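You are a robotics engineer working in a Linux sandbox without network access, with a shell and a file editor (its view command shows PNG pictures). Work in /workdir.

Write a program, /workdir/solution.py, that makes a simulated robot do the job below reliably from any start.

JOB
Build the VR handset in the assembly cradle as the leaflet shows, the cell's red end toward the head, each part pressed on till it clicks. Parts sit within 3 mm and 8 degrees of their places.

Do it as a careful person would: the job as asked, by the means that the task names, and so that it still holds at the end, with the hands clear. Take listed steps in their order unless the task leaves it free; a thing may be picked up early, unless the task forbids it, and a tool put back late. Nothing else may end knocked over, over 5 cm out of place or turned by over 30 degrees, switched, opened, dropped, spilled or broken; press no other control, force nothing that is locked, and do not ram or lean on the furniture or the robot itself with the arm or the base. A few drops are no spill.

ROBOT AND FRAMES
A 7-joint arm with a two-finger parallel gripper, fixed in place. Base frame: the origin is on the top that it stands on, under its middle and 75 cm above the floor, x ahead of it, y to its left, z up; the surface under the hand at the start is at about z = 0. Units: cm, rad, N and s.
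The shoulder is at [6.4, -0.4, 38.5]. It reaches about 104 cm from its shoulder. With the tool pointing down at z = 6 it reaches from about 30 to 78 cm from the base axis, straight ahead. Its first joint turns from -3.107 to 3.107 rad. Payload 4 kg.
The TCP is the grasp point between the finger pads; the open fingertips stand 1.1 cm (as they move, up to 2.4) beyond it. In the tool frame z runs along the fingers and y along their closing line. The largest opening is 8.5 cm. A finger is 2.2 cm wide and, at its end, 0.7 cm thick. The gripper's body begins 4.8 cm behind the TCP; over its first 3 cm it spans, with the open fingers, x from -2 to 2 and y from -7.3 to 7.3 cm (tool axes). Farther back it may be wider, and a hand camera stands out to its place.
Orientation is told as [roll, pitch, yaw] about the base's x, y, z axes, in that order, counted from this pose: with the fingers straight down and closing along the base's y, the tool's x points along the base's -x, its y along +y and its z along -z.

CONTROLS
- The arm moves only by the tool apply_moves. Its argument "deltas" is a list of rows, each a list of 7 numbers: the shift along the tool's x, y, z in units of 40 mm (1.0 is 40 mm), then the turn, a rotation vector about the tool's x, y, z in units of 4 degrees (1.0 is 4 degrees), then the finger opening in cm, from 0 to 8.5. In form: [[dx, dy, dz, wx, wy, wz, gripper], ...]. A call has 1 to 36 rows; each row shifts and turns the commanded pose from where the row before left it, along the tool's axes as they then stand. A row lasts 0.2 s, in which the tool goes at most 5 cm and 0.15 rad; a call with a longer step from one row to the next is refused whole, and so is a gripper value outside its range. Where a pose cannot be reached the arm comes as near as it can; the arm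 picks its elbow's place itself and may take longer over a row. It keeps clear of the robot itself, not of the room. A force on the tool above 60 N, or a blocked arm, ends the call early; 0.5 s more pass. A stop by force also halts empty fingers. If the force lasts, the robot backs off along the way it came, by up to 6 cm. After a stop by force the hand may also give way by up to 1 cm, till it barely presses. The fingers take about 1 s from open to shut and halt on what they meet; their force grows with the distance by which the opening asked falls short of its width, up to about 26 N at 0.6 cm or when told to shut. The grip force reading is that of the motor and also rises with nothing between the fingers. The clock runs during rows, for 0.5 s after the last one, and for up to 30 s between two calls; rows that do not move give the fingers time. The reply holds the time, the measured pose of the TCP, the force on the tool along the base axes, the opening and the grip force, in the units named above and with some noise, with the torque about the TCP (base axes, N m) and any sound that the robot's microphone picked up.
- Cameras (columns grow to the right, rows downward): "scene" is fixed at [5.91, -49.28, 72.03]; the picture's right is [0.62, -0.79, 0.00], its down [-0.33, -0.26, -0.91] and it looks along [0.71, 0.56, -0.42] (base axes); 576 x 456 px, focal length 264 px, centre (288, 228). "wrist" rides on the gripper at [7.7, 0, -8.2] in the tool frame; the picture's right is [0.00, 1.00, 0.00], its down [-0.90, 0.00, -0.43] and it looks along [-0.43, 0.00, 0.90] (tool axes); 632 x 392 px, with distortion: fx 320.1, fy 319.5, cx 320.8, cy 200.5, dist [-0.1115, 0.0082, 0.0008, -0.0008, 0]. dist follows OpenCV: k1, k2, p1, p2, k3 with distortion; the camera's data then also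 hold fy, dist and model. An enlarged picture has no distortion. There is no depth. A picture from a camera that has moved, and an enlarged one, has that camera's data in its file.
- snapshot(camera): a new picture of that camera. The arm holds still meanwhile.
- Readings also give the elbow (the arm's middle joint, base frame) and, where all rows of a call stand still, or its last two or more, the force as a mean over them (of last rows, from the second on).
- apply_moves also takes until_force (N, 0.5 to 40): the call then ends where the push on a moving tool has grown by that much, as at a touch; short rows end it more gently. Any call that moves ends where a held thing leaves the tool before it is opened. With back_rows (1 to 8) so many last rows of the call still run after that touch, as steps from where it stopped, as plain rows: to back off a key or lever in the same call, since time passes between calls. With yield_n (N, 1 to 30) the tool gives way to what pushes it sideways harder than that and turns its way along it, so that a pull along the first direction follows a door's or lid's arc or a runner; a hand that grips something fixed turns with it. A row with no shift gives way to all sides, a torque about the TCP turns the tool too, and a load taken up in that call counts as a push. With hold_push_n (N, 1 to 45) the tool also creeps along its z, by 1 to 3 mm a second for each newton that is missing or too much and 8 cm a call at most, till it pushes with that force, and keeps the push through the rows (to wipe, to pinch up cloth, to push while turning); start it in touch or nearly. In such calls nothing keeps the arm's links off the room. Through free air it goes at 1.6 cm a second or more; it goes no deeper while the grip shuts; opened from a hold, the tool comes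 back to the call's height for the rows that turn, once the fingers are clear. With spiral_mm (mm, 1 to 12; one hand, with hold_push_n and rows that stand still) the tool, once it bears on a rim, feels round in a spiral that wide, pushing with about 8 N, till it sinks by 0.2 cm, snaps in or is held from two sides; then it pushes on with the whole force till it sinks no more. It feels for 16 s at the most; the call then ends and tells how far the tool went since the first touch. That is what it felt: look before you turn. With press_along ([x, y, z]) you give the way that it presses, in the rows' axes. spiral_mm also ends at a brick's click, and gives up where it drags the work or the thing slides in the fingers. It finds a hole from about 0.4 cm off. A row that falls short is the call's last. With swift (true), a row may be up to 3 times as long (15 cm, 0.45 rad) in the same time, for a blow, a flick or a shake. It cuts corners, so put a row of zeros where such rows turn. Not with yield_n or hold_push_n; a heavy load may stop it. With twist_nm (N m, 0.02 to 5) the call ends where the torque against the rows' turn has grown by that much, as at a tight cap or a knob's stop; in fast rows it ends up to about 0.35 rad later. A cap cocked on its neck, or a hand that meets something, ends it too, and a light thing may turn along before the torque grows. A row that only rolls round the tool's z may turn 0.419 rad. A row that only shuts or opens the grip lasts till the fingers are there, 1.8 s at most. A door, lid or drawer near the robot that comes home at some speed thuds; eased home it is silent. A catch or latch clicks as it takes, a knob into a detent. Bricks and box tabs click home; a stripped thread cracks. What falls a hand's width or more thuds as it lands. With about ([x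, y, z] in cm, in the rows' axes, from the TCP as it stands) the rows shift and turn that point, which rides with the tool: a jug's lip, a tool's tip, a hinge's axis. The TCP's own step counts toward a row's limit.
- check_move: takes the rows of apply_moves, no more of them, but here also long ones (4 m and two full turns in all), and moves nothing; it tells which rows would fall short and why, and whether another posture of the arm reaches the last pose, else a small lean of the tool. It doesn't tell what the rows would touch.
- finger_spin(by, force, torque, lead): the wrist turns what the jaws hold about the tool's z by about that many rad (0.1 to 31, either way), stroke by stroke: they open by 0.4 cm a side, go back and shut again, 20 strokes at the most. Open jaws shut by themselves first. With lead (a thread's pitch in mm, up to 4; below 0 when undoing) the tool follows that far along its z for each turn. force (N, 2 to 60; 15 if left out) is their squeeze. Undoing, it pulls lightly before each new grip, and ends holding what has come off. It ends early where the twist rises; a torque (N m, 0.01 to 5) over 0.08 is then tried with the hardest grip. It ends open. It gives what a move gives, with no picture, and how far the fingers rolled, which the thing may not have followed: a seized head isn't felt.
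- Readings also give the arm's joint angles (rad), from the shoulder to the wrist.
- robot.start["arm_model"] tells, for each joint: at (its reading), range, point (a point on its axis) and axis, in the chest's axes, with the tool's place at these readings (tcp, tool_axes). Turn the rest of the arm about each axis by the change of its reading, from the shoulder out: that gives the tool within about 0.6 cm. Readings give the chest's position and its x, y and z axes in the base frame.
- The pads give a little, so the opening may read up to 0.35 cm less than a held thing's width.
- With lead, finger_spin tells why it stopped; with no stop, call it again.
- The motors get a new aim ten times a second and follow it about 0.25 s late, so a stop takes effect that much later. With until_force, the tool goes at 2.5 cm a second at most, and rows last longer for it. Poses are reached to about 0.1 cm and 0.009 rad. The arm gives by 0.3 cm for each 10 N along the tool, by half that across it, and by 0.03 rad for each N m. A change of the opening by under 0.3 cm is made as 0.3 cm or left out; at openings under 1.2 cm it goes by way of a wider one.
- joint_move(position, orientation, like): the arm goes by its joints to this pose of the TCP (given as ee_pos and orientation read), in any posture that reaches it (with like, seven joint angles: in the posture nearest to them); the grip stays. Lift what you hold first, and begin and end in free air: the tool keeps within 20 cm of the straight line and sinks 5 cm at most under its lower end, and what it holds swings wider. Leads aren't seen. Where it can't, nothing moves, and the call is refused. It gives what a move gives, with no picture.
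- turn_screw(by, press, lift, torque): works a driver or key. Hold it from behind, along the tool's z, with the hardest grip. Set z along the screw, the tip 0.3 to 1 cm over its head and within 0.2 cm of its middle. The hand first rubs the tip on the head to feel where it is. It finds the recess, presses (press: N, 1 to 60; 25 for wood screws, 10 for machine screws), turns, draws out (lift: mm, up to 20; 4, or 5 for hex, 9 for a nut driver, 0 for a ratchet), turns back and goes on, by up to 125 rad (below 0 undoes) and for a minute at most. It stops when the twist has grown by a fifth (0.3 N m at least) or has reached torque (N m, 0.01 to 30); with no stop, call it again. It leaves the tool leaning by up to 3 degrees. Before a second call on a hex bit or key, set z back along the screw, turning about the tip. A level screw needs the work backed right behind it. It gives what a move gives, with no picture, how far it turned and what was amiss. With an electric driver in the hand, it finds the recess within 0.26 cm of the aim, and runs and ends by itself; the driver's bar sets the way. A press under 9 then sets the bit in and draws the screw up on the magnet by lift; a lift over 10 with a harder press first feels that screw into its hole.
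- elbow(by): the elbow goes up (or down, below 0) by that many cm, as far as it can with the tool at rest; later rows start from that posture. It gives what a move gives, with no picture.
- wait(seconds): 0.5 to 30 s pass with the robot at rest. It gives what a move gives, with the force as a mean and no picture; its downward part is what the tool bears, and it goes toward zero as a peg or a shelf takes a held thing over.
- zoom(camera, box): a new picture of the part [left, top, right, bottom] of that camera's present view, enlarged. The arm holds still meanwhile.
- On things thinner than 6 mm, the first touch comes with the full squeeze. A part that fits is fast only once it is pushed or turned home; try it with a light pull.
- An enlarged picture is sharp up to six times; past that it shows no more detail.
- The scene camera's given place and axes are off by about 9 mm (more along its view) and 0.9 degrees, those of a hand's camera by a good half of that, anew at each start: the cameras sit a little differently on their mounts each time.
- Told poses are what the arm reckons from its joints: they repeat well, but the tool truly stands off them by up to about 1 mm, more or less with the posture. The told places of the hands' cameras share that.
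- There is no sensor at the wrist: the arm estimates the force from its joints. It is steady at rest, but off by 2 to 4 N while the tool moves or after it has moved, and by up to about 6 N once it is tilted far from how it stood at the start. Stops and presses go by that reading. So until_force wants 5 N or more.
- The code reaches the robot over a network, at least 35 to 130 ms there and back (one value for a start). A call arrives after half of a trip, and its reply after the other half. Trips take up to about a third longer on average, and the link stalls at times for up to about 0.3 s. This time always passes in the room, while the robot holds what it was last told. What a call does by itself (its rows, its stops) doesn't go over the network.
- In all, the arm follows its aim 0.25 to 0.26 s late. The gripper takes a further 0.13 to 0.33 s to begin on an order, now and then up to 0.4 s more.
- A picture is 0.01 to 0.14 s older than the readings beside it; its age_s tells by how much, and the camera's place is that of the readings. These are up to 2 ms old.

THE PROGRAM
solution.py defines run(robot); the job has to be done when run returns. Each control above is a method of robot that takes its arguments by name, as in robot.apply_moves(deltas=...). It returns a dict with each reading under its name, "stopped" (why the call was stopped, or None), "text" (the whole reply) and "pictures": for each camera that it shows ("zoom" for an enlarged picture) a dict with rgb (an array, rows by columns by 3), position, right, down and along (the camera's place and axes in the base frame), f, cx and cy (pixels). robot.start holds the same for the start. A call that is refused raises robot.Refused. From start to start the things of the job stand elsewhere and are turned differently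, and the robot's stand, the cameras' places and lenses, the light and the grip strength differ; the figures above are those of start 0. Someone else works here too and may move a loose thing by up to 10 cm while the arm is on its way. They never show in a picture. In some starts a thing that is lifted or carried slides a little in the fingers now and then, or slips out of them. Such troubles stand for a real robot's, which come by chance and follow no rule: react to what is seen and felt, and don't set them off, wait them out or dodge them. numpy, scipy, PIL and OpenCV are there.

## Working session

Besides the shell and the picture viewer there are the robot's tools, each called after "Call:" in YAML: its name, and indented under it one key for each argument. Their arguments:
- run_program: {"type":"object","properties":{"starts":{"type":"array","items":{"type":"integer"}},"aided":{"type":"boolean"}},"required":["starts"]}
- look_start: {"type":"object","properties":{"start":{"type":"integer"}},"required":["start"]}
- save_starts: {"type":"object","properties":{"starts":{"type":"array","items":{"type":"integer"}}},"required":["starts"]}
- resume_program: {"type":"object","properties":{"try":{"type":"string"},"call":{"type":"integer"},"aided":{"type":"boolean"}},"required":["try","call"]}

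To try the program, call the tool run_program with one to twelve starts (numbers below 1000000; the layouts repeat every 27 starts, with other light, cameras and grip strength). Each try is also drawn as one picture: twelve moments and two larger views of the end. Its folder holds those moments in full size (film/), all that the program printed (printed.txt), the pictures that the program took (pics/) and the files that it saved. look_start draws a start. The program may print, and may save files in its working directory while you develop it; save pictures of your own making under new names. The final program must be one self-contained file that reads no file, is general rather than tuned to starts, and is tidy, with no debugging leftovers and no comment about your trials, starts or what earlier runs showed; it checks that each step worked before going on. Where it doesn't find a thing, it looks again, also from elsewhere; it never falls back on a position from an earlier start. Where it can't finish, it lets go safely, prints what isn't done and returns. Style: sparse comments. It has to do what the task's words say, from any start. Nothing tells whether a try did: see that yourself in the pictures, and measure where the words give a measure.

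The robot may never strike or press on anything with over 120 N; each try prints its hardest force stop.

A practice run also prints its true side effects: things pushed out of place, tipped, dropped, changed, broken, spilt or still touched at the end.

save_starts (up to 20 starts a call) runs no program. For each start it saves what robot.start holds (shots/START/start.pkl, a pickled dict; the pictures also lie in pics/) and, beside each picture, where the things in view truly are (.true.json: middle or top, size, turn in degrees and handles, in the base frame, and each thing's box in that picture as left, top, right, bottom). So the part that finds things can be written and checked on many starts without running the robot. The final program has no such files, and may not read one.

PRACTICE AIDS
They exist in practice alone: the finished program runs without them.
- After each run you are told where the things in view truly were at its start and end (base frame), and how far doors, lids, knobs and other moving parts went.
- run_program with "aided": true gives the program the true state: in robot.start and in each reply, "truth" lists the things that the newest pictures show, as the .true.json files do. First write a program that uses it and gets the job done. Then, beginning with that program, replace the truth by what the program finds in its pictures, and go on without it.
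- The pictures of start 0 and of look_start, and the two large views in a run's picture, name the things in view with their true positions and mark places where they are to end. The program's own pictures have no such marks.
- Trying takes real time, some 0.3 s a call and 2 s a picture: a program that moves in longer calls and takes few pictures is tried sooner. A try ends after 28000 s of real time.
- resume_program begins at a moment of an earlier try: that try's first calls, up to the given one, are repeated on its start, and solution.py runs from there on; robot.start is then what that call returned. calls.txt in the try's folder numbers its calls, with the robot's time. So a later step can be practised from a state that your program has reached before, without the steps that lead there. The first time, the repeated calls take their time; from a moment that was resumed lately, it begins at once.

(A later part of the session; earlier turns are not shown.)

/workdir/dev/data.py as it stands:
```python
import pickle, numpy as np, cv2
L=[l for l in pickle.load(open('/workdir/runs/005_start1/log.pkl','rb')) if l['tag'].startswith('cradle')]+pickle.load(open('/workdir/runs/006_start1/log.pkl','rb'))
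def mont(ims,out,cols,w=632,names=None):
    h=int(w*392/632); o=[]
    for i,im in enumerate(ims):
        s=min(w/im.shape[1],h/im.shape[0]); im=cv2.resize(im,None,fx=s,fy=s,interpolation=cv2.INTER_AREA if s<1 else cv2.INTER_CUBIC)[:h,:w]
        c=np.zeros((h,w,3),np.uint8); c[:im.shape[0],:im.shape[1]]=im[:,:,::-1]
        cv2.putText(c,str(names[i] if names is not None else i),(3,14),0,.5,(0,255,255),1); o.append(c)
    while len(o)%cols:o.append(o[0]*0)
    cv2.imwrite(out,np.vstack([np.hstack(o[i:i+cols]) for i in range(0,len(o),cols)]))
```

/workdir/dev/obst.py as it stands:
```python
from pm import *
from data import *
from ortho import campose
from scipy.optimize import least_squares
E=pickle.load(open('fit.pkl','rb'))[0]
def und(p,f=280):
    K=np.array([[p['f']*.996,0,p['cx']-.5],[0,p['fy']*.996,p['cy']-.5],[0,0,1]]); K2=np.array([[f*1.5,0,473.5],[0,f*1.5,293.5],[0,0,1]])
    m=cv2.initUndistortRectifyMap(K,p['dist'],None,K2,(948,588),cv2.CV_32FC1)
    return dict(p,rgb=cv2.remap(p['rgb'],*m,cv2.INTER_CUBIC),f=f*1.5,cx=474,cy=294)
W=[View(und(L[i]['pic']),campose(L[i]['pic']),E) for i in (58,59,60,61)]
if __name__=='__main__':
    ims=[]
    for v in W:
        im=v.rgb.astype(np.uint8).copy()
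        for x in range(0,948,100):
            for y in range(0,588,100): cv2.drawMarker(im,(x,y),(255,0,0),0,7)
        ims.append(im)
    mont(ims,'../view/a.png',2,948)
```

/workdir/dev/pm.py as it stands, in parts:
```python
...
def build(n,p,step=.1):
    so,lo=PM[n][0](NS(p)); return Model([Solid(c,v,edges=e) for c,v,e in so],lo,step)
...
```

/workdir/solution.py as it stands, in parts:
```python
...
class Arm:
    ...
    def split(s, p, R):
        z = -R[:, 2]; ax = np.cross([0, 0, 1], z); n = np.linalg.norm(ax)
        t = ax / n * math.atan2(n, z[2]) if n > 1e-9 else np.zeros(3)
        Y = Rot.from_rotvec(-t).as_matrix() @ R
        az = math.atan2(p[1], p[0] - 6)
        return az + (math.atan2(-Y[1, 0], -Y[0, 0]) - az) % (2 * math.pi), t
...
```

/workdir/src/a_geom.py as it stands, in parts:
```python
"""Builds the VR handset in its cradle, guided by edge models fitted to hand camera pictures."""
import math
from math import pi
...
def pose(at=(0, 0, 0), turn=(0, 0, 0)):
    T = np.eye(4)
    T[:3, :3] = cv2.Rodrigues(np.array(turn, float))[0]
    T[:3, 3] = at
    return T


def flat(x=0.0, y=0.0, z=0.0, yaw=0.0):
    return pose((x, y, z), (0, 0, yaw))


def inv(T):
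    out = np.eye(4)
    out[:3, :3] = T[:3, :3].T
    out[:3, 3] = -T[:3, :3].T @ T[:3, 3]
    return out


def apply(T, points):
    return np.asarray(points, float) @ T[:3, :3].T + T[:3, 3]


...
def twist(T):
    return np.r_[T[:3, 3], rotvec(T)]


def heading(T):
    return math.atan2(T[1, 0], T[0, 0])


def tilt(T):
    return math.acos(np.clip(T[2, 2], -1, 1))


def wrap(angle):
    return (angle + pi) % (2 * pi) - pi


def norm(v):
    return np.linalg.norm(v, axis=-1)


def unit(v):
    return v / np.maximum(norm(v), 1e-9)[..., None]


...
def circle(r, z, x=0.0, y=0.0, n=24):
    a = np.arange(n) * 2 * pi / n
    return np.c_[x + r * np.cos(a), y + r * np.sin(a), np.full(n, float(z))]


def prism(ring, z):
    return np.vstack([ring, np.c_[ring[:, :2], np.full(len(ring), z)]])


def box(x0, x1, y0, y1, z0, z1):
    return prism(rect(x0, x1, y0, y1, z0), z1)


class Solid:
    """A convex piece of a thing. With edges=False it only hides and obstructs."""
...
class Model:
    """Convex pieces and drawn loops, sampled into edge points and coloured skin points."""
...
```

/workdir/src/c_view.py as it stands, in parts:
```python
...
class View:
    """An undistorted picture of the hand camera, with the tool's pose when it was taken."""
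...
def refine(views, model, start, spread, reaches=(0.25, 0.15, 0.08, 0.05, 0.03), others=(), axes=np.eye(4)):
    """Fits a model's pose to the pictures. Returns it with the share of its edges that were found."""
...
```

View /workdir/start0/pics/000_scene.png

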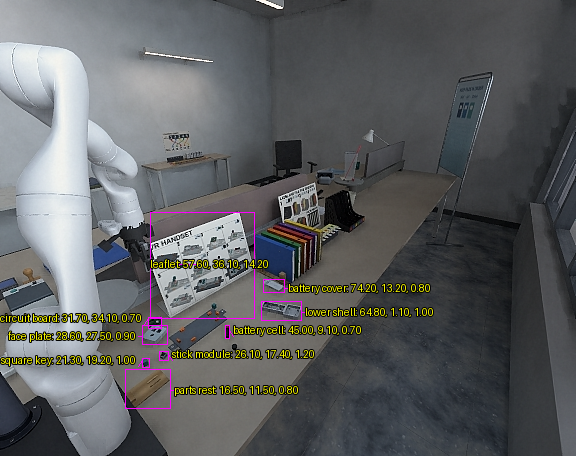

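```bash
cd /workdir && cat shots/1/pics/000_scene.true.json | head -c 3500; echo; python3 -c "
import pickle
s=pickle.load(open('shots/1/start.pkl','rb'))
print({k:v for k,v in s.items() if k not in('pictures',)})
print({k:v for k,v in s['pictures']['wrist'].items() if k!='rgb'})
"; cat solution.py | tail -50
```

```text
{"time_s": 0.0, "things": [{"name": "lower shell", "centre": [78.1, 16.9, 1.0], "size": [15.1, 5.8, 2.0], "yaw": 23.0, "tilt": 0, "foot_top_z": [0.0, 2.1], "box": [423, 277, 462, 295]}, {"name": "circuit board", "centre": [50.2, 5.6, 0.7], "size": [4.3, 4.3, 1.3], "yaw": 43.0, "tilt": 0, "foot_top_z": [0.0, 1.3], "box": [370, 297, 387, 308]}, {"name": "square key", "centre": [41.5, -2.3, 1.0], "size": [1.3, 1.3, 1.9], "yaw": 15.0, "tilt": 0, "foot_top_z": [0.0, 1.9], "box": [356, 312, 362, 319]}, {"name": "square key", "centre": [34.0, -5.1, 1.0], "size": [1.3, 1.3, 1.9], "yaw": 19.0, "tilt": 0, "foot_top_z": [0.0, 1.9], "box": [333, 317, 339, 325]}, {"name": "face plate", "centre": [52.4, -5.8, 0.9], "size": [5.8, 5.8, 1.8], "yaw": 24.0, "tilt": 0, "foot_top_z": [0.0, 1.8], "box": [384, 315, 412, 336]}, {"name": "thumb cap", "centre": [53.8, 20.3, 0.8], "size": [1.8, 1.8, 1.5], "yaw": -36.0, "tilt": 0, "foot_top_z": [0.0, 1.5]}, {"name": "battery cell", "centre": [41.5, 5.0, 0.7], "size": [5.0, 1.4, 1.4], "yaw": -31.0, "tilt": 0, "foot_top_z": [0.0, 1.4], "box": [347, 297, 362, 306]}, {"name": "battery cover", "centre": [71.0, -3.8, 0.8], "size": [9.2, 3.6, 1.5], "yaw": 160.0, "tilt": 0, "foot_top_z": [0.0, 1.5], "box": [438, 315, 476, 334]}, {"name": "leaflet", "centre": [67.6, 30.6, 14.2], "size": [42.0, 11.8, 28.5], "yaw": 1.0, "tilt": 0, "foot_top_z": [0.0, 28.5], "box": [352, 203, 468, 276]}, {"name": "parts rest", "centre": [26.5, 6.5, 0.8], "size":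 [13.0, 6.0, 1.5], "yaw": 0.0, "tilt": 0, "foot_top_z": [0.0, 1.5], "box": [292, 291, 330, 304]}]}
{'stopped': None, 'text': 'time: 0.0\nee_pos: [45.1, 8.79, 34.8]\norientation: [0.0, 0.0, -0.002]\nwrist_force: [0.0, 0.0, 0.0]\ntorque: [0.0, 0.0, 0.0]\ngripper_width: 8.51\ngripper_force: 0.0\njoint angles: [-0.332, 0.374, -0.754, 1.707, 0.274, 1.171, 2.644]\nelbow: [19.9, -5.5, 77.8]\nchest position: [0.02, -0.0, 38.47]\nchest axes: [[1.0, -0.0004, 0.0], [0.0004, 1.0, 0.0], [0.0, 0.0, 1.0]]', 'time': 0.0, 'ee_pos': [45.1, 8.79, 34.8], 'orientation': [0.0, 0.0, -0.002], 'wrist_force': [0.0, 0.0, 0.0], 'torque': [0.0, 0.0, 0.0], 'gripper_width': 8.51, 'gripper_force': 0.0, 'joint angles': [-0.332, 0.374, -0.754, 1.707, 0.274, 1.171, 2.644], 'elbow': [19.9, -5.5, 77.8], 'chest position': [0.02, -0.0, 38.47], 'chest axes': [[1.0, -0.0004, 0.0], [0.0004, 1.0, 0.0], [0.0, 0.0, 1.0]], 'arm_model': {'at': [-0.33161, 0.37315, -0.75328, 1.70623, 0.27402, 1.17164, 2.64487], 'range': [[-3.05433, 3.05433], [-2.19911, 2.19911], [-3.05433, 3.05433], [0.03491, 2.53073], [-3.05433, 3.05433], [-2.04204, 2.04204], [-3.05433, 3.05433]], 'point': [[6.0, 0.0, -12.83], [5.82, -0.51, 0.0], [12.87, -3.61, 19.59], [19.88, -5.53, 39.34], [36.55, 4.16, 31.39], [45.12, 8.81, 27.27], [45.11, 8.82, 10.52]], 'axis': [[0.0, 0.0, 1.0], [0.3256, 0.9455, 0.0], [-0.3446, 0.1187, -0.9312], [-0.3647, 0.8971, 0.2493], [-0.8106, -0.4376, 0.3892], [-0.4751, 0.88, 0.0001], [0.0006, 0.0002, 1.0]], 'slides': [False, False, False, False, False, False, False], 'tcp': [45.1, 8.82, -3.68], 'tool_axes': [[-1.0, 0.0017, 0.0006], [0.0017, 1.0, -0.0002], [-0.0006, -0.0002, -1.0]]}}
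{'position': array([37.4 ,  8.86, 42.96]), 'right': array([ 0.003 ,  1.    , -0.0019]), 'down': array([ 0.9031, -0.0019,  0.4295]), 'along': array([ 0.4295, -0.003 , -0.9031]), 'f': 320.1, 'cx': 320.8, 'cy': 200.5, 'fy': 319.5, 'dist': array([-0.1115,  0.0082,  0.0008, -0.0008,  0.    ]), 'model': 'radial', 'age_s': 0.025}
        lim = np.array(s.robot.start['arm_model']['range'])
        for i in range(80):
            t, R, pts, axs = s.fk(q)
            e = np.r_[(np.array(p) - t) / 30, Rot.from_matrix(Q @ R.T).as_rotvec()]
            if np.linalg.norm(e) < 1e-4: break
            J = np.vstack([np.cross(axs, t - pts).T / 30, axs.T]) * [1, 1, .2, 1, 1, 1, 1]
            d = J.T @ np.linalg.solve(J @ J.T + 1e-3 * np.eye(6), e) * [1, 1, .2, 1, 1, 1, 1]
            q = np.clip(q + np.clip(d, -.3, .3), lim[:, 0] + .03, lim[:, 1] - .03)
        return q, np.linalg.norm(e)
    def jump(s, p, Q):
        q, e = s.ik(p, Q)
        o = Rot.from_matrix(Q @ DOWN).as_euler('xyz')
        r = s.take(s.robot.joint_move(position=[float(v) for v in p], orientation=[float(v) for v in o], like=[float(v) for v in q]))
        print('jump', np.round(p, 1), np.round(q, 2), round(e, 4), r['joint angles'], r['time'], r['stopped'])
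        return r
CAM = np.array([7.7, 0, -8.2]); ALONG = np.array([-0.4288, 0, 0.9034])
def project(pic, P):
    d = np.atleast_2d(P) - pic['position']
    x, y = d @ pic['right'] / (d @ pic['along']), d @ pic['down'] / (d @ pic['along'])
    if 'dist' in pic:
        k1, k2, p1, p2, k3 = pic['dist']; r2 = x * x + y * y; g = 1 + k1 * r2 + k2 * r2 ** 2
        x, y = x * g + 2 * p1 * x * y + p2 * (r2 + 2 * x * x), y * g + p1 * (r2 + 2 * y * y) + 2 * p2 * x * y
    return np.c_[pic['f'] * x + pic['cx'], pic.get('fy', pic['f']) * y + pic['cy']]
LOG = []
def closeup(a, c, rad, tag=''):
    w = dict(a.robot.start['pictures']['wrist'])
    w.update(position=a.p + a.R @ CAM, right=a.R @ [0, 1, 0], along=a.R @ ALONG, down=a.R @ np.cross(ALONG, [0, 1, 0]))
    u, v = project(w, c)[0]
    h = max(33, 320 * rad / ((np.array(c) - w['position']) @ w['along'])); W = h * 632 / 392
    box = [int(max(0, u - W)), int(max(0, v - h)), int(min(632, u + W)), int(min(392, v + h))]
    r = a.robot.zoom(camera='wrist', box=box)
    LOG.append(dict(tag=tag, pic=r['pictures']['zoom'], p=a.p, R=a.R, truth=r.get('truth')))
    return r
def run(robot):
    a = Arm(robot); pi = math.pi
    a.jump([50,-15,20], tool_rot(pi))
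    a.take(robot.wait(seconds=1))
    rng=np.random.default_rng(0); out=[]
    def mv(tag,*rows):
        r=a.take(robot.apply_moves(deltas=[[*(np.array(d[:3])/4).tolist(),*(np.degrees(d[3:])/4).tolist(),8.5] for d in rows]+[[0,0,0,0,0,0,8.5]]*2))
        out.append((tag,np.array(rows),r['ee_pos'],r['orientation'],r['joint angles']))
    mv('0',[0]*6)
    for i in range(20): mv('x',[.03,0,0,0,0,0])
    for i in range(12): mv('y',[0,.03,0,0,0,0])
    for i in range(12): mv('-x',[-.03,0,0,0,0,0])
    for i in range(10): mv('rz',[0,0,0,0,0,.003])
    for i in range(25): mv('rx',[rng.normal()*.5,0,0,0,0,0])
    for i in range(25): mv('rxyz',[*rng.normal(size=3)*.4,0,0,0])
    for i in range(12): mv('z',*[[0,0,.1,0,0,0]]*4)
    pickle.dump(out, open('log.pkl','wb'))
```

```bash
cd /workdir && rm -f view/a.png view/b.png && python3 -c "
import sys; sys.path.insert(0,'dev')
from data import *
print([l['tag'] for l in L])
idx=[0]
seen=set()
sel=[]
for l in L:
    t=l['tag'].rstrip('0123456789_ ')
    if t not in seen: seen.add(t); sel.append(l)
mont([l['pic']['rgb'] for l in sel[:12]],'view/a.png',3,520,[l['tag'] for l in sel[:12]])
F=pickle.load(open('runs/007_start1/log.pkl','rb'))
print([l['tag'] for l in F])
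"; ls runs/003_start1/pics runs/004_start1/pics | head -60
```

```text
['cradle', 'cradle', 'cradle', 'cradle', 'cradle', 'cradle', 'cradleH', 'cradleH', 'cradleH', 'cradleH', 'cradleT', 'cradleT', 'cradleT', 'cradleT', 'shell', 'shell', 'shell', 'shell', 'board', 'board', 'board', 'board', 'board', 'board', 'key', 'key', 'key', 'key', 'key', 'plate', 'plate', 'plate', 'plate', 'plate', 'plate', 'cap', 'cap', 'cap', 'cap', 'cap', 'cell', 'cell', 'cell', 'cell', 'cell', 'cover', 'cover', 'cover', 'cover', 'cover', 'cover', 'rest', 'rest', 'module', 'module', 'module', 'module', 'wide', 'wide', 'wide', 'wide', 'wide']
['side', 'side', 'fing', 'fing', 'fing', 'fing', 'side', 'fing', 'fing', 'fing', 'side']
runs/003_start1/pics:
000_scene.json
000_scene.png
000_wrist.json
000_wrist.png
001_zoom.json
001_zoom.png
004_wrist.json
004_wrist.png
005_zoom.json
005_zoom.png
006_zoom.json
006_zoom.png
007_zoom.json
007_zoom.png
008_zoom.json
008_zoom.png
009_zoom.json
009_zoom.png
010_zoom.json
010_zoom.png
011_zoom.json
011_zoom.png

runs/004_start1/pics:
000_scene.json
000_scene.png
000_wrist.json
000_wrist.png
004_zoom.json
004_zoom.png
005_zoom.json
005_zoom.png
006_zoom.json
006_zoom.png
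007_zoom.json
007_zoom.png
008_zoom.json
008_zoom.png
009_zoom.json
009_zoom.png
010_zoom.json
010_zoom.png
011_zoom.json
011_zoom.png
012_zoom.json
012_zoom.png
013_zoom.json
013_zoom.png
014_zoom.json
014_zoom.png
016_zoom.json
016_zoom.png
021_zoom.json
021_zoom.png
025_zoom.json
025_zoom.png
028_zoom.json
028_zoom.png
032_zoom.json
```

View /workdir/view/a.png

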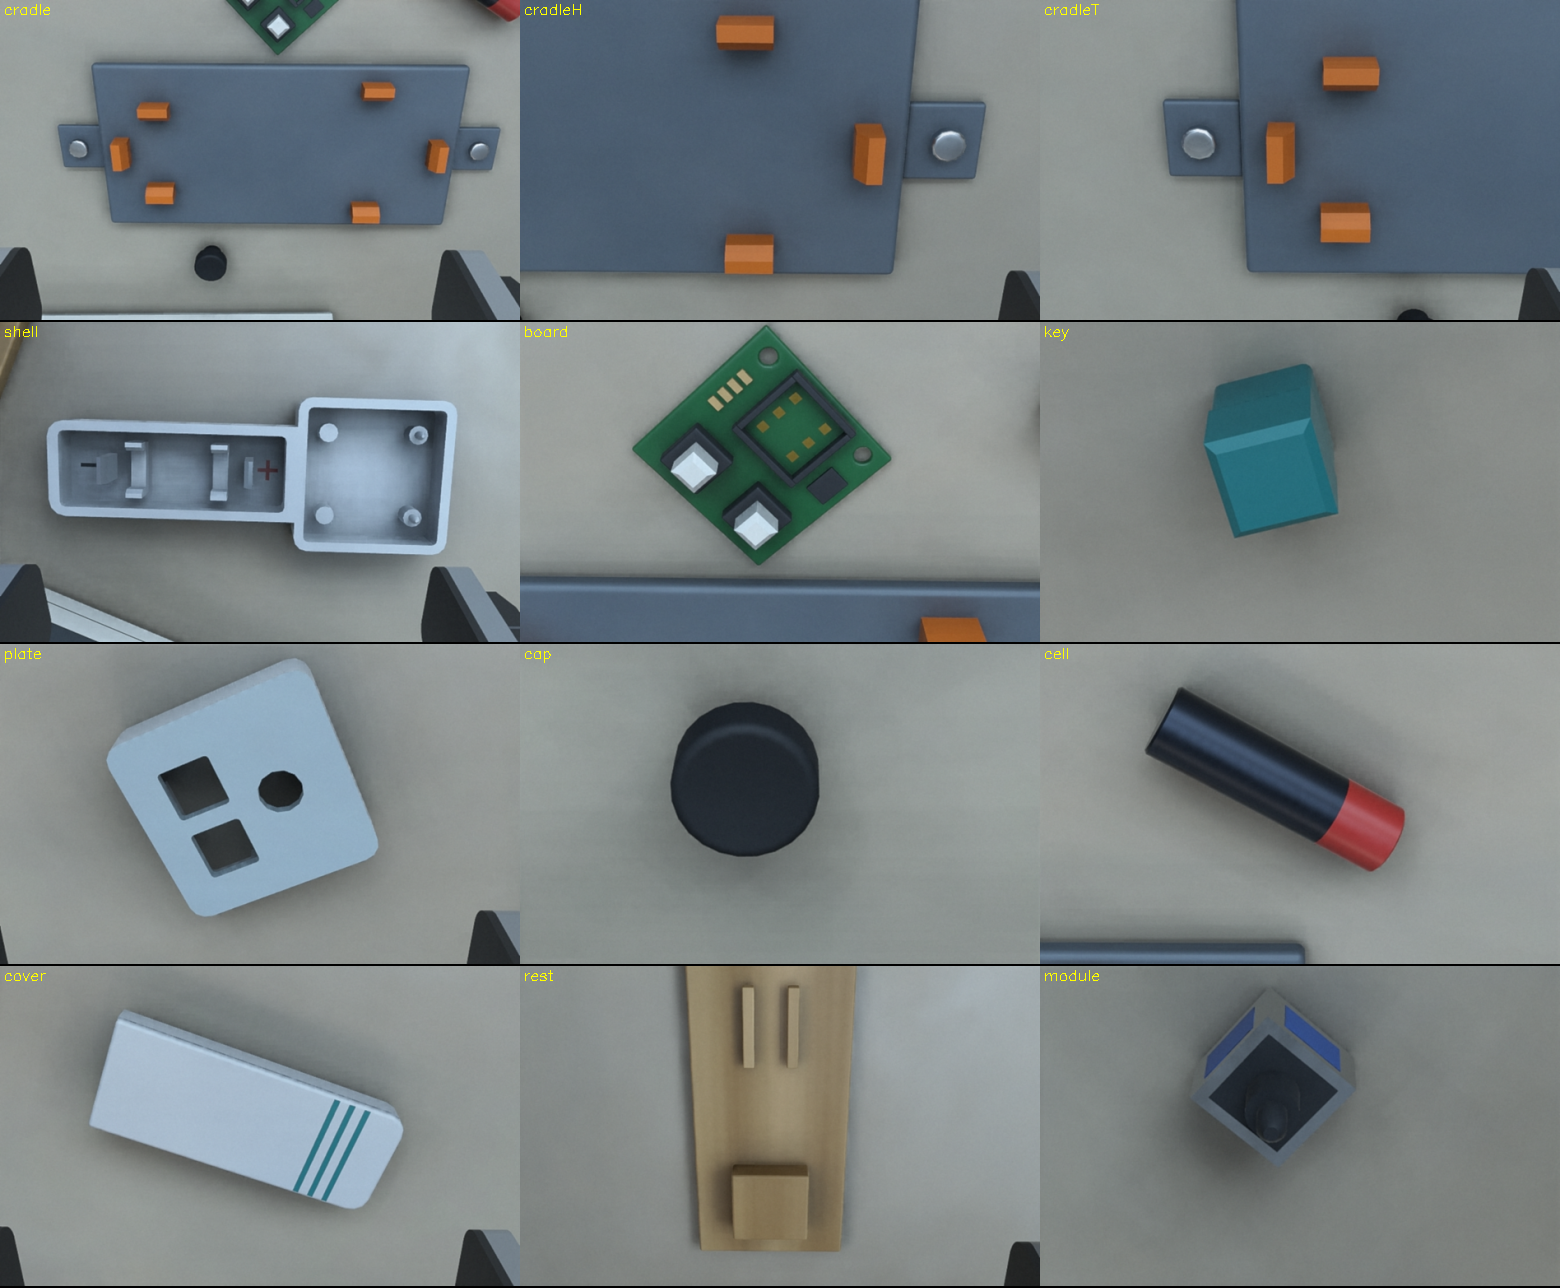

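```bash
cd /workdir && cat > src/d_arm.py <<'EOF'


# ---------------------------------------------------------------- the robot

FLIP = np.diag([-1.0, 1.0, -1.0, 1.0])
OPEN = 8.5


def down(x=0.0, y=0.0, z=0.0, yaw=0.0):
    return flat(x, y, z, yaw) @ FLIP


def raised(T, height):
    return flat(z=height) @ T


def fingertip(width):
    """How far the fingertips stand beyond the TCP at this opening."""
    return math.sqrt(5.71 ** 2 - (width / 2 - 0.58) ** 2) - 3.284


def finger_solids(width):
    y, z = width / 2, fingertip(width)
    outlines = [(1.1, [(y, z), (y + 0.75, z), (y + 1.4, z - 1.5), (y + 1.4, z - 3.75), (y, z - 3.75)]),
                (1.4, [(y + 0.2, z - 3.7), (y + 1.6, z - 3.2), (y + 3.1, z - 4.7), (y + 3.1, z - 5.7), (y + 0.2, z - 5)]),
                (2.0, [(y + 0.2, z - 4.1), (y + 1.3, z - 4.1), (y + 3.1, z - 5.7), (7, -8), (7, -9.3), (0.7, -9.3),
                       (0.7, -7.5)])]
    return [Solid("any", [(x, side * a, b) for a, b in outline for x in (-half, half)], edges=False)
            for half, outline in outlines for side in (1, -1)]


@functools.cache
def hand_model(width):
    body = [prism(circle(4.6, -8, n=12), -31), box(-3.8, 3.8, -4, 4, -8, -6.3), box(4, 10.8, -1.7, 1.7, -13, -7),
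            box(0, 9.5, -4.8, 4.8, -18, -12.8), box(-6.5, -3, -2.5, 2.5, -12, -8.5)]
    return Model(finger_solids(width) + [Solid("any", piece, edges=False) for piece in body], step=0.8)


class Arm:
    """Sends rows, and keeps count of the commanded pose from which they start."""

    def __init__(self, robot):
        self.robot = robot
        self.links = {key: np.array(value, float) for key, value in robot.start["arm_model"].items()}
        self.chest = np.array(robot.start["chest position"])
        self.axis = (self.links["point"][0] + self.chest)[:2]
        self.grip = OPEN
        self.read(robot.start)
        self.aim = self.tool

    def read(self, reply):
        self.tool = pose(reply["ee_pos"], Rotation.from_euler("xyz", reply["orientation"]).as_rotvec()) @ FLIP
        self.joints = np.array(reply["joint angles"])
        self.force = np.array(reply["wrist_force"])
        self.width = reply["gripper_width"]
        self.reply = reply

    def polar(self, T):
        """Reach, bearing, height, the hand's spin against the bearing, and its lean."""
        x, y = T[:2, 3] - self.axis
        bearing = math.atan2(y, x)
        upright = T @ FLIP
        lean = unit(np.cross((0, 0, 1), upright[:3, 2])) * tilt(upright)
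        spin = wrap(heading(pose(turn=-lean) @ upright) - bearing - pi)
        return np.r_[math.hypot(x, y), bearing, T[2, 3], spin, apply(flat(yaw=-bearing), lean)[:2]]

    def cartesian(self, polar):
        reach, bearing, z, spin, *lean = polar
        return flat(*self.axis, z, bearing) @ pose((reach, 0, 0), (*lean, 0)) @ down(yaw=spin + pi)

    def way(self, start, goal, step=4.0):
        """Poses from start to goal, round the base and within the wrist's range."""
        a, b = self.polar(start), self.polar(goal)
        d = b - a
        length = norm((d[0], d[1] * max(a[0], b[0]), d[2]))
        turn = abs(d[1] + d[3]) + norm(d[4:]) + abs(d[1]) * max(norm(a[4:]), norm(b[4:]))
        n = math.ceil(max(length / step, turn / 0.135, 0.5))
        return [self.cartesian(a + d * k / n) for k in range(1, n + 1)]

    def send(self, poses, **options):
        """Follows the poses, one a row. Tells whether the arm got through all of them."""
        for first in range(0, len(poses), 36):
            chunk = poses[first:first + 36]
            steps = [twist(inv(a) @ b) for a, b in zip([self.aim] + chunk, chunk)]
            rows = [[*(s[:3] / 4).tolist(), *(np.degrees(s[3:]) / 4).tolist(), float(self.grip)] for s in steps]
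            self.read(self.robot.apply_moves(deltas=rows, **options))
            if self.reply["stopped"] or "out of reach" in self.reply["text"]:
                self.aim = self.tool
                return False
            self.aim = chunk[-1]
        return True

    def go(self, *goals, step=4.0, **options):
        """Moves through free air and comes to rest."""
        poses = [T for a, b in zip((self.aim, *goals), goals) for T in self.way(a, b, step)]
        arrived = self.send(poses + poses[-1:], **options)
        error = twist(inv(self.aim) @ self.tool)
        slack = np.repeat((0.06, 0.006), 3)
        error -= 0.8 * np.clip(error, -slack, slack)
        self.aim = self.aim @ pose(error[:3], error[3:])
        return arrived

    def set_grip(self, opening):
        self.grip = min(opening, OPEN)
        self.send([self.aim])
EOF
sed -i 's/^import math$/import functools\nimport math/' src/a_geom.py
cat > dev/build.sh <<'EOF'
#!/bin/bash
# build.sh [extra files...] : a-d sources + extras
cd /workdir; cat "$@" > solution.py; python3 -m py_compile solution.py
EOF
chmod +x dev/build.sh; sed -n 1,60p dev/ortho.py; python3 - <<'EOF'
import json,collections
S=collections.defaultdict(set)
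for n in range(27):
    for c in('scene','wrist'):
        for t in json.load(open(f'/workdir/shots/{n}/pics/000_{c}.true.json'))['things']:
            S[t['name']].add(tuple(t['size']))
print(dict(S))
EOF
```

```text
import sys; sys.path.insert(0,'/workdir/src')
from a_geom import *
from data import *
def campose(p):
    T=np.eye(4); R=np.c_[p['right'],p['down'],p['along']]; u,_,v=np.linalg.svd(R); T[:3,:3]=u@v; T[:3,3]=p['position']; return T
def proj(p,C,P):
    q=apply(inv(C),P); return q[:,:2]/q[:,2:]*p['f']+[p['cx'],p['cy']]
def ortho(p,C,T,x0,x1,y0,y1,z,s,grid=1.0):
    X,Y=np.meshgrid(np.arange(x0,x1,1/s),np.arange(y1,y0,-1/s))
    uv=proj(p,C,apply(T,np.c_[X.ravel(),Y.ravel(),np.full(X.size,z)])).astype(np.float32).reshape(*X.shape,2)
    im=cv2.remap(p['rgb'],uv[...,0],uv[...,1],cv2.INTER_CUBIC); o=im.copy()
    for x in np.arange(math.ceil(x0/grid)*grid,x1,grid):
        u=int(round((x-x0)*s)); cv2.line(o,(u,0),(u,9999),(255,255,0),1); cv2.putText(im,f'{x:g}',(u+2,12),0,.4,(255,255,0),1); cv2.putText(o,f'{x:g}',(u+2,12),0,.4,(255,255,0),1)
    for y in np.arange(math.ceil(y0/grid)*grid,y1,grid):
        v=int(round((y1-y)*s)); cv2.line(o,(0,v),(9999,v),(255,255,0),1); cv2.putText(im,f'{y:g}',(0,v-2),0,.4,(255,255,0),1); cv2.putText(o,f'{y:g}',(0,v-2),0,.4,(255,255,0),1)
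    return cv2.addWeighted(im,.7,o,.3,0)Traceback (most recent call last):
  File "<stdin>", line 6, in <module>
KeyError: 'size'
```

```bash
cd /workdir && python3 - <<'EOF'
import json,collections
S=collections.defaultdict(set)
for n in range(27):
    for c in('scene','wrist'):
        for t in json.load(open(f'/workdir/shots/{n}/pics/000_{c}.true.json'))['things']:
            if 'size' not in t: print(n,t); continue
            S[t['name']].add(tuple(t['size']))
print(dict(S))
import pickle
E,P,par,off=pickle.load(open('dev/fit.pkl','rb')); print(E,P)
EOF
cat dev/obst3.py | head -40
```

```text
4 {'name': 'right black folder cover flap', 'centre': [35.3, 75.0, 1.0], 'handles': [[24.1, 73.4, 0.4]], 'moves': 'turns', 'axis': [-0.14, 0.99, 0.0], 'pivot': [47.2, 76.6, 1.8], 'now': -0.0, 'shut_open': [0.0, 180.0], 'box': [328, 149, 341, 157]}
4 {'name': 'right black folder cover flap', 'centre': [35.3, 75.0, 1.0], 'handles': [[24.1, 73.4, 0.4]], 'moves': 'turns', 'axis': [-0.14, 0.99, 0.0], 'pivot': [47.2, 76.6, 1.8], 'now': -0.0, 'shut_open': [0.0, 180.0], 'box': [495, 111, 665, 301]}
8 {'name': 'label printer cord', 'centre': [0.9, 71.1, 1.6], 'corners': [[-0.5, 64.5, 4.3], [2.5, 79.0, 2.2], [2.5, 79.0, 2.2], [-0.5, 64.5, 4.3]], 'top_z': 5.0, 'box': [383, 286, 421, 332]}
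8 {'name': 'label printer cord', 'centre': [0.9, 71.1, 1.6], 'corners': [[-0.5, 64.5, 4.3], [2.5, 79.0, 2.2], [2.5, 79.0, 2.2], [-0.5, 64.5, 4.3]], 'top_z': 5.0}
11 {'name': 'label printer cord', 'centre': [43.8, 42.5, 1.6], 'corners': [[38.2, 38.9, 4.3], [50.6, 47.0, 2.2], [50.6, 47.0, 2.2], [38.2, 38.9, 4.3]], 'top_z': 5.0}
11 {'name': 'printer lid', 'centre': [57.6, 48.4, 8.3], 'handles': [[62.0, 52.8, 8.7]], 'moves': 'turns', 'axis': [0.71, -0.71, 0.0], 'pivot': [53.5, 44.3, 8.0], 'now': -0.0, 'shut_open': [0.0, 105.0], 'box': [149, 141, 181, 157]}
11 {'name': 'label printer cord', 'centre': [43.8, 42.5, 1.6], 'corners': [[38.2, 38.9, 4.3], [50.6, 47.0, 2.2], [50.6, 47.0, 2.2], [38.2, 38.9, 4.3]], 'top_z': 5.0, 'box': [530, 59, 570, 163]}
11 {'name': 'printer lid', 'centre': [57.6, 48.4, 8.3], 'handles': [[62.0, 52.8, 8.7]], 'moves': 'turns', 'axis': [0.71, -0.71, 0.0], 'pivot': [53.5, 44.3, 8.0], 'now': -0.0, 'shut_open': [0.0, 105.0], 'box': [532, 169, 641, 286]}
13 {'name': 'label printer cord', 'centre': [0.9, 71.1, 1.6], 'corners': [[-0.5, 64.5, 4.3], [2.5, 79.0, 2.2], [2.5, 79.0, 2.2], [-0.5, 64.5, 4.3]], 'top_z': 5.0}
13 {'name': 'label printer cord', 'centre': [0.9, 71.1, 1.6], 'corners': [[-0.5, 64.5, 4.3], [2.5, 79.0, 2.2], [2.5, 79.0, 2.2], [-0.5, 64.5, 4.3]], 'top_z': 5.0, 'box': [522, -25, 595, -6]}
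15 {'name': 'label printer cord', 'centre': [5.9, 61.1, 1.6], 'corners': [[4.5, 54.5, 4.3], [7.5, 69.0, 2.2], [7.5, 69.0, 2.2], [4.5, 54.5, 4.3]], 'top_z': 5.0, 'box': [85, 202, 101, 218]}
15 {'name': 'right black folder cover flap', 'centre': [45.3, 70.0, 1.0], 'handles': [[34.1, 68.4, 0.4]], 'moves': 'turns', 'axis': [-0.14, 0.99, 0.0], 'pivot': [57.2, 71.6, 1.8], 'now': -0.0, 'shut_open': [0.0, 180.0], 'box': [164, 171, 193, 186]}
15 {'name': 'printer lid', 'centre': [11.5, 74.9, 8.3], 'handles': [[11.5, 81.2, 8.7]], 'moves': 'turns', 'axis': [1.0, 0.0, 0.0], 'pivot': [11.5, 69.2, 8.0], 'now': -0.0, 'shut_open': [0.0, 105.0], 'box': [86, 171, 122, 189]}
15 {'name': 'label printer cord', 'centre': [5.9, 61.1, 1.6], 'corners': [[4.5, 54.5, 4.3], [7.5, 69.0, 2.2], [7.5, 69.0, 2.2], [4.5, 54.5, 4.3]], 'top_z': 5.0}
15 {'name': 'right black folder cover flap', 'centre': [45.3, 70.0, 1.0], 'handles': [[34.1, 68.4, 0.4]], 'moves': 'turns', 'axis': [-0.14, 0.99, 0.0], 'pivot': [57.2, 71.6, 1.8], 'now': -0.0, 'shut_open': [0.0, 180.0], 'box': [392, 138, 635, 331]}
15 {'name': 'printer lid', 'centre': [11.5, 74.9, 8.3], 'handles': [[11.5, 81.2, 8.7]], 'moves': 'turns', 'axis': [1.0, 0.0, 0.0], 'pivot': [11.5, 69.2, 8.0], 'now': -0.0, 'shut_open': [0.0, 105.0], 'box': [618, -7, 648, 7]}
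16 {'name': 'label printer cord', 'centre': [5.9, 71.1, 1.6], 'corners': [[4.5, 64.5, 4.3], [7.5, 79.0, 2.2], [7.5, 79.0, 2.2], [4.5, 64.5, 4.3]], 'top_z': 5.0, 'box': [426, 283, 462, 337]}
16 {'name': 'charging tray cord', 'centre': [-6.3, 69.4, 1.9], 'corners': [[-6.5, 64.5, 4.3], [-6.5, 64.5, 4.3], [-6.5, 75.6, 1.2], [-6.5, 75.6, 1.2]], 'top_z': 5.1, 'box': [450, 256, 479, 290]}
16 {'name': 'label printer cord', 'centre': [5.9, 71.1, 1.6], 'corners': [[4.5, 64.5, 4.3], [7.5, 79.0, 2.2], [7.5, 79.0, 2.2], [4.5, 64.5, 4.3]], 'top_z': 5.0, 'box': [512, 85, 601, 125]}
16 {'name': 'charging tray cord', 'centre': [-6.3, 69.4, 1.9], 'corners': [[-6.5, 64.5, 4.3], [-6.5, 64.5, 4.3], [-6.5, 75.6, 1.2], [-6.5, 75.6, 1.2]], 'top_z': 5.1, 'box': [527, -25, 600, 11]}
{'lower shell': {(15.1, 5.8, 2.0)}, 'circuit board': {(4.3, 4.3, 1.3)}, 'stick module': {(1.6, 1.6, 2.4)}, 'square key': {(1.3, 1.3, 1.9)}, 'face plate': {(5.8, 5.8, 1.8)}, 'thumb cap': {(1.8, 1.8, 1.5)}, 'battery cell': {(5.0, 1.4, 1.4)}, 'battery cover': {(9.2, 3.6, 1.5)}, 'leaflet': {(42.0, 11.8, 28.5)}, 'parts rest': {(13.0, 6.0, 1.5)}, 'pen pot': {(8.0, 8.0, 9.8)}, 'label printer plug': {(3.6, 4.0, 4.3)}, 'ballpoint pen': {(0.8, 0.8, 14.0)}, 'blue binder': {(2.2, 16.8, 22.2)}, 'orange binder': {(2.2, 16.8, 22.2)}, 'red binder': {(2.2, 16.8, 22.2)}, 'slotted sorter': {(28.4, 18.0, 5.0)}, 'purple binder': {(2.2, 16.8, 22.2)}, 'yellow binder': {(2.2, 16.8, 22.2)}, 'charging tray plug': {(3.6, 4.0, 4.3)}, 'green binder': {(2.2, 16.8, 22.2)}}
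[[ 0.99997079  0.00745533 -0.0016856   0.46252369]
 [-0.00744883  0.99996493  0.00382775  0.29576713]
 [ 0.00171408 -0.00381508  0.99999125  0.27039824]
 [ 0.          0.          0.          1.        ]] {'cradle': array([[ 9.99999380e-01,  1.11357208e-03,  0.00000000e+00,
         5.01310183e+01],
       [-1.11357208e-03,  9.99999380e-01,  0.00000000e+00,
         1.33913614e+01],
       [ 0.00000000e+00,  0.00000000e+00,  1.00000000e+00,
        -1.85381371e-03],
       [ 0.00000000e+00,  0.00000000e+00,  0.00000000e+00,
         1.00000000e+00]]), 'shell': array([[ 9.18137234e-01, -3.96262565e-01,  0.00000000e+00,
         7.80947836e+01],
       [ 3.96262565e-01,  9.18137234e-01,  0.00000000e+00,
         1.68552418e+01],
       [ 0.00000000e+00,  0.00000000e+00,  1.00000000e+00,
        -3.02185585e-02],
       [ 0.00000000e+00,  0.00000000e+00,  0.00000000e+00,
         1.00000000e+00]]), 'board': array([[ 7.27162549e-01, -6.86465314e-01,  0.00000000e+00,
         5.01681228e+01],
       [ 6.86465314e-01,  7.27162549e-01,  0.00000000e+00,
         5.54660551e+00],
       [ 0.00000000e+00,  0.00000000e+00,  1.00000000e+00,
         3.64876795e-02],
       [ 0.00000000e+00,  0.00000000e+00,  0.00000000e+00,
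         1.00000000e+00]]), 'key': array([[ 9.64177170e-01, -2.65259090e-01,  0.00000000e+00,
         4.14589097e+01],
       [ 2.65259090e-01,  9.64177170e-01,  0.00000000e+00,
        -2.27174394e+00],
       [ 0.00000000e+00,  0.00000000e+00,  1.00000000e+00,
         3.41339969e-02],
       [ 0.00000000e+00,  0.00000000e+00,  0.00000000e+00,
         1.00000000e+00]]), 'plate': array([[ 9.11796558e-01, -4.10642225e-01,  0.00000000e+00,
         5.23676977e+01],
       [ 4.10642225e-01,  9.11796558e-01,  0.00000000e+00,
        -5.78725252e+00],
       [ 0.00000000e+00,  0.00000000e+00,  1.00000000e+00,
         1.51645569e-02],
       [ 0.00000000e+00,  0.00000000e+00,  0.00000000e+00,
         1.00000000e+00]]), 'cap': array([[ 9.96224103e-01,  8.68189862e-02,  0.00000000e+00,
         5.37941499e+01],
       [-8.68189862e-02,  9.96224103e-01,  0.00000000e+00,
         2.02777474e+01],
       [ 0.00000000e+00,  0.00000000e+00,  1.00000000e+00,
         1.68335247e-05],
       [ 0.00000000e+00,  0.00000000e+00,  0.00000000e+00,
         1.00000000e+00]]), 'cell': array([[ 0.86010664,  0.51011427,  0.        , 41.43657464],
       [-0.51011427,  0.86010664,  0.        ,  4.98467738],
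       [ 0.        ,  0.        ,  1.        ,  0.04755601],
       [ 0.        ,  0.        ,  0.        ,  1.        ]]), 'cover': array([[-9.39952542e-01, -3.41305168e-01,  0.00000000e+00,
         7.09420610e+01],
       [ 3.41305168e-01, -9.39952542e-01,  0.00000000e+00,
        -3.81012313e+00],
       [ 0.00000000e+00,  0.00000000e+00,  1.00000000e+00,
        -1.43026035e-02],
       [ 0.00000000e+00,  0.00000000e+00,  0.00000000e+00,
         1.00000000e+00]]), 'module': array([[-0.99568394, -0.0928089 ,  0.        , 18.06645883],
       [ 0.0928089 , -0.99568394,  0.        , 23.93700871],
       [ 0.        ,  0.        ,  1.        ,  0.08729455],
       [ 0.        ,  0.        ,  0.        ,  1.        ]])}
from obst import *
import json,time
exec(open('/workdir/src/b_models.py').read())
np.set_printoptions(suppress=True,precision=2)
# disc from the start pictures of unrotated layouts, in start 1's desk frame
VS=list(W[:2])
for s in (0,3,4,8,13,15,26):
    d=pickle.load(open(f'../shots/{s}/start.pkl','rb')); t=json.load(open(f'../shots/{s}/pics/000_scene.true.json'))['things']
    pot=[x for x in t if x['name']=='pen pot'][0]['centre']; p=d['pictures']['wrist']
    VS.append(View(und(p),flat(29.5-pot[0],60-pot[1])@campose(p),np.eye(4)))
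res=[]
for r in (11,11.5,12,12.5,13):
  for z in (10,11,12,13,14,15):
    m=Model([Solid('grey',prism(circle(r,z-.1,n=48),z),edges=False)],[circle(r,z,n=48)],.6)
    o=[refine([v],m,flat(29.6,40.5),[3,3,.001,.001,.001,.001],(3,2,2,1,.5,.3)) for v in VS]
    P=np.array([T[:2,3] for T,s in o]); res.append((np.mean([s for T,s in o]),r,z,np.median(P,0),np.median(abs(P-np.median(P,0)),0)))
for x in sorted(res,key=lambda x:-x[0])[:6]: print(x)
ms=[(Model(*f(),.4),T) for f,T in [(leaflet_shape,flat(67.6,30.6,0,.02)),(binders_shape,flat(91.5,13.5)),(rest_shape,flat(26.5,6.5)),(stand_shape,flat(29.6,40.5))]]
ims=[]
for v in W[1:]+[View(L[52]['pic'],campose(L[52]['pic']),E)]:
    im=v.rgb.astype(np.uint8).copy()
    for m,T in ms:
        for u in v.expected(m,T)[1]: cv2.circle(im,tuple((u*16).astype(int)),10,(255,0,255),-1,cv2.LINE_AA,4)
    ims.append(im)
mont(ims,'../view/a.png',2,800)
```

```bash
cd /workdir && cat > dev/x_common.py <<'EOF'


import pickle
np.set_printoptions(suppress=True, precision=3, linewidth=160)
NOM = pose((7.66, 0, -8.18), (0, -math.asin(0.4295), 0)) @ flat(yaw=pi / 2)
MOUNT1 = NOM @ pose((0.4625, 0.2958, 0.2704), (-0.0038, -0.0017, -0.0075))
M = {n: Model(*globals()[n + "_shape"](), 0.12 if n in ("key", "cap", "module") else 0.2)
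     for n in "cradle shell board module key plate cap cell cover".split()}
d2r = math.radians
P1 = dict(cradle=flat(50.131, 13.391, 0, d2r(-.06)), shell=flat(78.10, 16.86, 0, d2r(23.3)), board=flat(50.168, 5.547, 0, d2r(43.4)),
          key=flat(41.459, -2.272, 0, d2r(15.4)), key2=flat(34, -5.1, 0, d2r(19)), plate=flat(52.368, -5.787, 0, d2r(24.2)),
          cap=flat(53.794, 20.278), cell=flat(41.437, 4.985, 0, d2r(-30.7)), cover=flat(70.942, -3.81, 0, d2r(160)),
          module=flat(18.066, 23.937, 0, d2r(174.7)))
LOG = []
def shoot(arm, points, tag, margin=8):
    w = arm.robot.start["pictures"]["wrist"]
    q = apply(inv(arm.tool @ MOUNT1), points); xy = q[:, :2] / q[:, 2:]; r2 = (xy ** 2).sum(1, keepdims=True)
    uv = xy * (1 + w["dist"][0] * r2 + w["dist"][1] * r2 * r2) * w["f"] + (w["cx"], w["cy"])
    lo, hi = uv.min(0) - margin, uv.max(0) + margin
    half = np.array([632, 392]) / 2 * max(((hi - lo) / (632, 392)).max(), 1 / 6)
    lo, hi = np.maximum((lo + hi) / 2 - half, 0), np.minimum((lo + hi) / 2 + half, (632, 392))
    r = arm.robot.zoom(camera="wrist", box=[int(v) for v in (*lo, *hi)])
    LOG.append(dict(tag=tag, pic=r["pictures"]["zoom"], tool=arm.tool, width=arm.width, truth=r.get("truth")))
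    v = View(r["pictures"]["zoom"], arm.tool, MOUNT1)
    v.blockers = [(hand_model(round(arm.width, 1)), arm.tool, 0.1)]
    v.truth = r.get("truth")
    return v
def say(arm, tag):
    r = arm.reply
    extra = {k: v for k, v in r.items() if k not in ("text", "time", "ee_pos", "orientation", "wrist_force", "torque", "gripper_width", "gripper_force", "joint angles", "elbow", "truth", "pictures", "chest position", "chest axes", "joints allow a turn about the tool's z of") and v}
    print(f"{r['time']:.1f} {tag}: p {r['ee_pos']} aimz {arm.aim[2,3]:.2f} F {r['wrist_force']} w {r['gripper_width']} gf {r['gripper_force']}", str(extra)[:150] if extra else "")
def truth_of(v, word):
    return [(t["centre"], t["yaw"], t["tilt"], t["foot_top_z"]) for t in v.truth or [] if word in t["name"]]
def jump(arm, T):
    p = arm.polar(T)
    arm.read(arm.robot.joint_move(position=T[:3, 3].tolist(), orientation=Rotation.from_matrix((T @ FLIP)[:3, :3]).as_euler("xyz").tolist(), like=[p[1] * -1 * np.sign(arm.links["axis"][0][2]) * -1, .6, 0, 1.6, 0, .9, p[3]]))
    arm.aim = T
EOF
cat > dev/x1.py <<'EOF'

SEAT = dict(shell=flat(0, 0, .65), board=flat(-4.65, 0, 2.12), module=flat(-5.65, 0, 2.28), key=flat(-3.55, 1, 2.75), key2=flat(-3.55, -1, 2.75),
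            plate=flat(-4.65, 0, 2.25), cap=flat(-5.65, 0, 3.9), cell=flat(2.75, 0, 1.5), cover=flat(2.92, 0, 2.23))
# name: (x, y, tip height, width, yaw of tool in part frame, extra yaw of part symmetric)
PLAN = [("shell", -2.9, 1.0, 5.8, pi, 0), ("board", 1.1, .62, 2.71, pi, 0), ("module", 0, .42, 1.6, pi, pi), ("key", 0, .9, 1.3, pi / 2, 0), ("key2", 0, .9, 1.3, -pi / 2, 0),
        ("plate", 0, .7, 5.8, pi, 0), ("cap", 0, .75, 1.81, pi, pi / 2), ("cell", 0, .45, 1.36, pi, 0), ("cover", 0, .6, 3.58, pi, 0)]
def run(robot):
    arm = Arm(robot)
    try:
        work(arm)
    finally:
        pickle.dump(LOG, open("log.pkl", "wb"))
def work(arm):
    jump(arm, down(50, 0, 22, pi)); say(arm, "jump"); print(arm.joints)
    C = P1["cradle"]
    for name, gx, tip, w, gyaw, sym in PLAN[:UPTO]:
        kind = name.rstrip("2"); m = M[kind]
        T = P1[name] @ flat(yaw=sym)
        G = down(gx, 0, tip + fingertip(w), gyaw)
        print("=====", name)
        arm.grip = min(OPEN, w + 2.5)
        arm.go(raised(T @ G, 8), raised(T @ G, 4)); say(arm, "above")
        v = shoot(arm, apply(T, m.corners), name + " before")
        T2, s = refine([v], m, T, [.3, .3, .02, .005, .005, .001 if kind == "cap" else .1])
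        print("refined", twist(inv(T) @ T2), s); T = T2
        arm.grip = min(OPEN, w + 1.2)
        arm.go(raised(T @ G, 2.5), T @ G, step=1); say(arm, "down")
        arm.set_grip(0); say(arm, "shut")
        arm.go(raised(T @ G, 8)); say(arm, "lifted")
        goal = C @ SEAT[name]
        arm.go(raised(goal @ G, 6), raised(goal @ G, 3))
        v = shoot(arm, np.vstack([apply(arm.tool @ inv(G), m.corners), apply(goal, m.corners)]), name + " held", 14)
        H, s = refine([v], m, arm.tool @ inv(G), [.3, .3, .03, .02, .02, .001 if kind == "cap" else .05])
        print("in hand", twist(G @ inv(arm.tool) @ H), s, truth_of(v, kind))
        d = twist(G @ inv(arm.tool) @ H)
        G = inv(flat(d[0], d[1], 0, d[5])) @ G
        arm.go(raised(goal @ G, 2.0))
        arm.send([arm.aim] * 3); say(arm, "rest")
        f0 = arm.force[2]
        arm.send(arm.way(arm.aim, raised(goal @ G, -1), .2), until_force=6); say(arm, "touch")
        print("part in cradle", twist(inv(C) @ arm.tool @ inv(G)))
        for k in range(12):
            arm.send([raised(arm.aim, -.15)] * 3); say(arm, "press")
            if arm.force[2] - f0 > 26: break
        print("part in cradle", twist(inv(C) @ arm.tool @ inv(G)))
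        v = shoot(arm, apply(goal, m.corners), name + " pressed", 14)
        arm.send([raised(arm.aim, arm.tool[2, 3] - arm.aim[2, 3])] * 2); say(arm, "relaxed")
        arm.set_grip(w + .8); say(arm, "open")
        arm.go(raised(arm.aim, 2), step=1)
        arm.grip = OPEN
        arm.go(raised(arm.aim, 3), step=.6)
        v = shoot(arm, apply(goal, m.corners), name + " after", 14)
        T2, s = refine([v], m, goal, [.1, .1, .3, .005, .005, .001 if kind == "cap" else .1])
        print("after", twist(inv(C) @ T2), s, truth_of(v, kind))
        arm.go(raised(arm.aim, 2))
UPTO = 7
EOF
dev/build.sh src/[a-d]_*.py dev/x_common.py dev/x1.py; python3 - <<'EOF'
import sys; sys.path.insert(0,'/workdir')
from solution import *
print(NOM)
class R: start=pickle.load(open('/workdir/shots/1/start.pkl','rb'))
a=Arm(R); T=down(50,10,20,2)@pose(turn=(.1,.2,0)); print(a.polar(T), abs(a.cartesian(a.polar(T))-T).max())
EOF
```

```text
[[ 0.    -0.903 -0.429  7.66 ]
 [ 1.     0.     0.     0.   ]
 [ 0.    -0.429  0.903 -8.18 ]
 [ 0.     0.     0.     1.   ]]
[45.103  0.224 20.    -1.365 -0.175 -0.139] 2.220446049250313e-16
```

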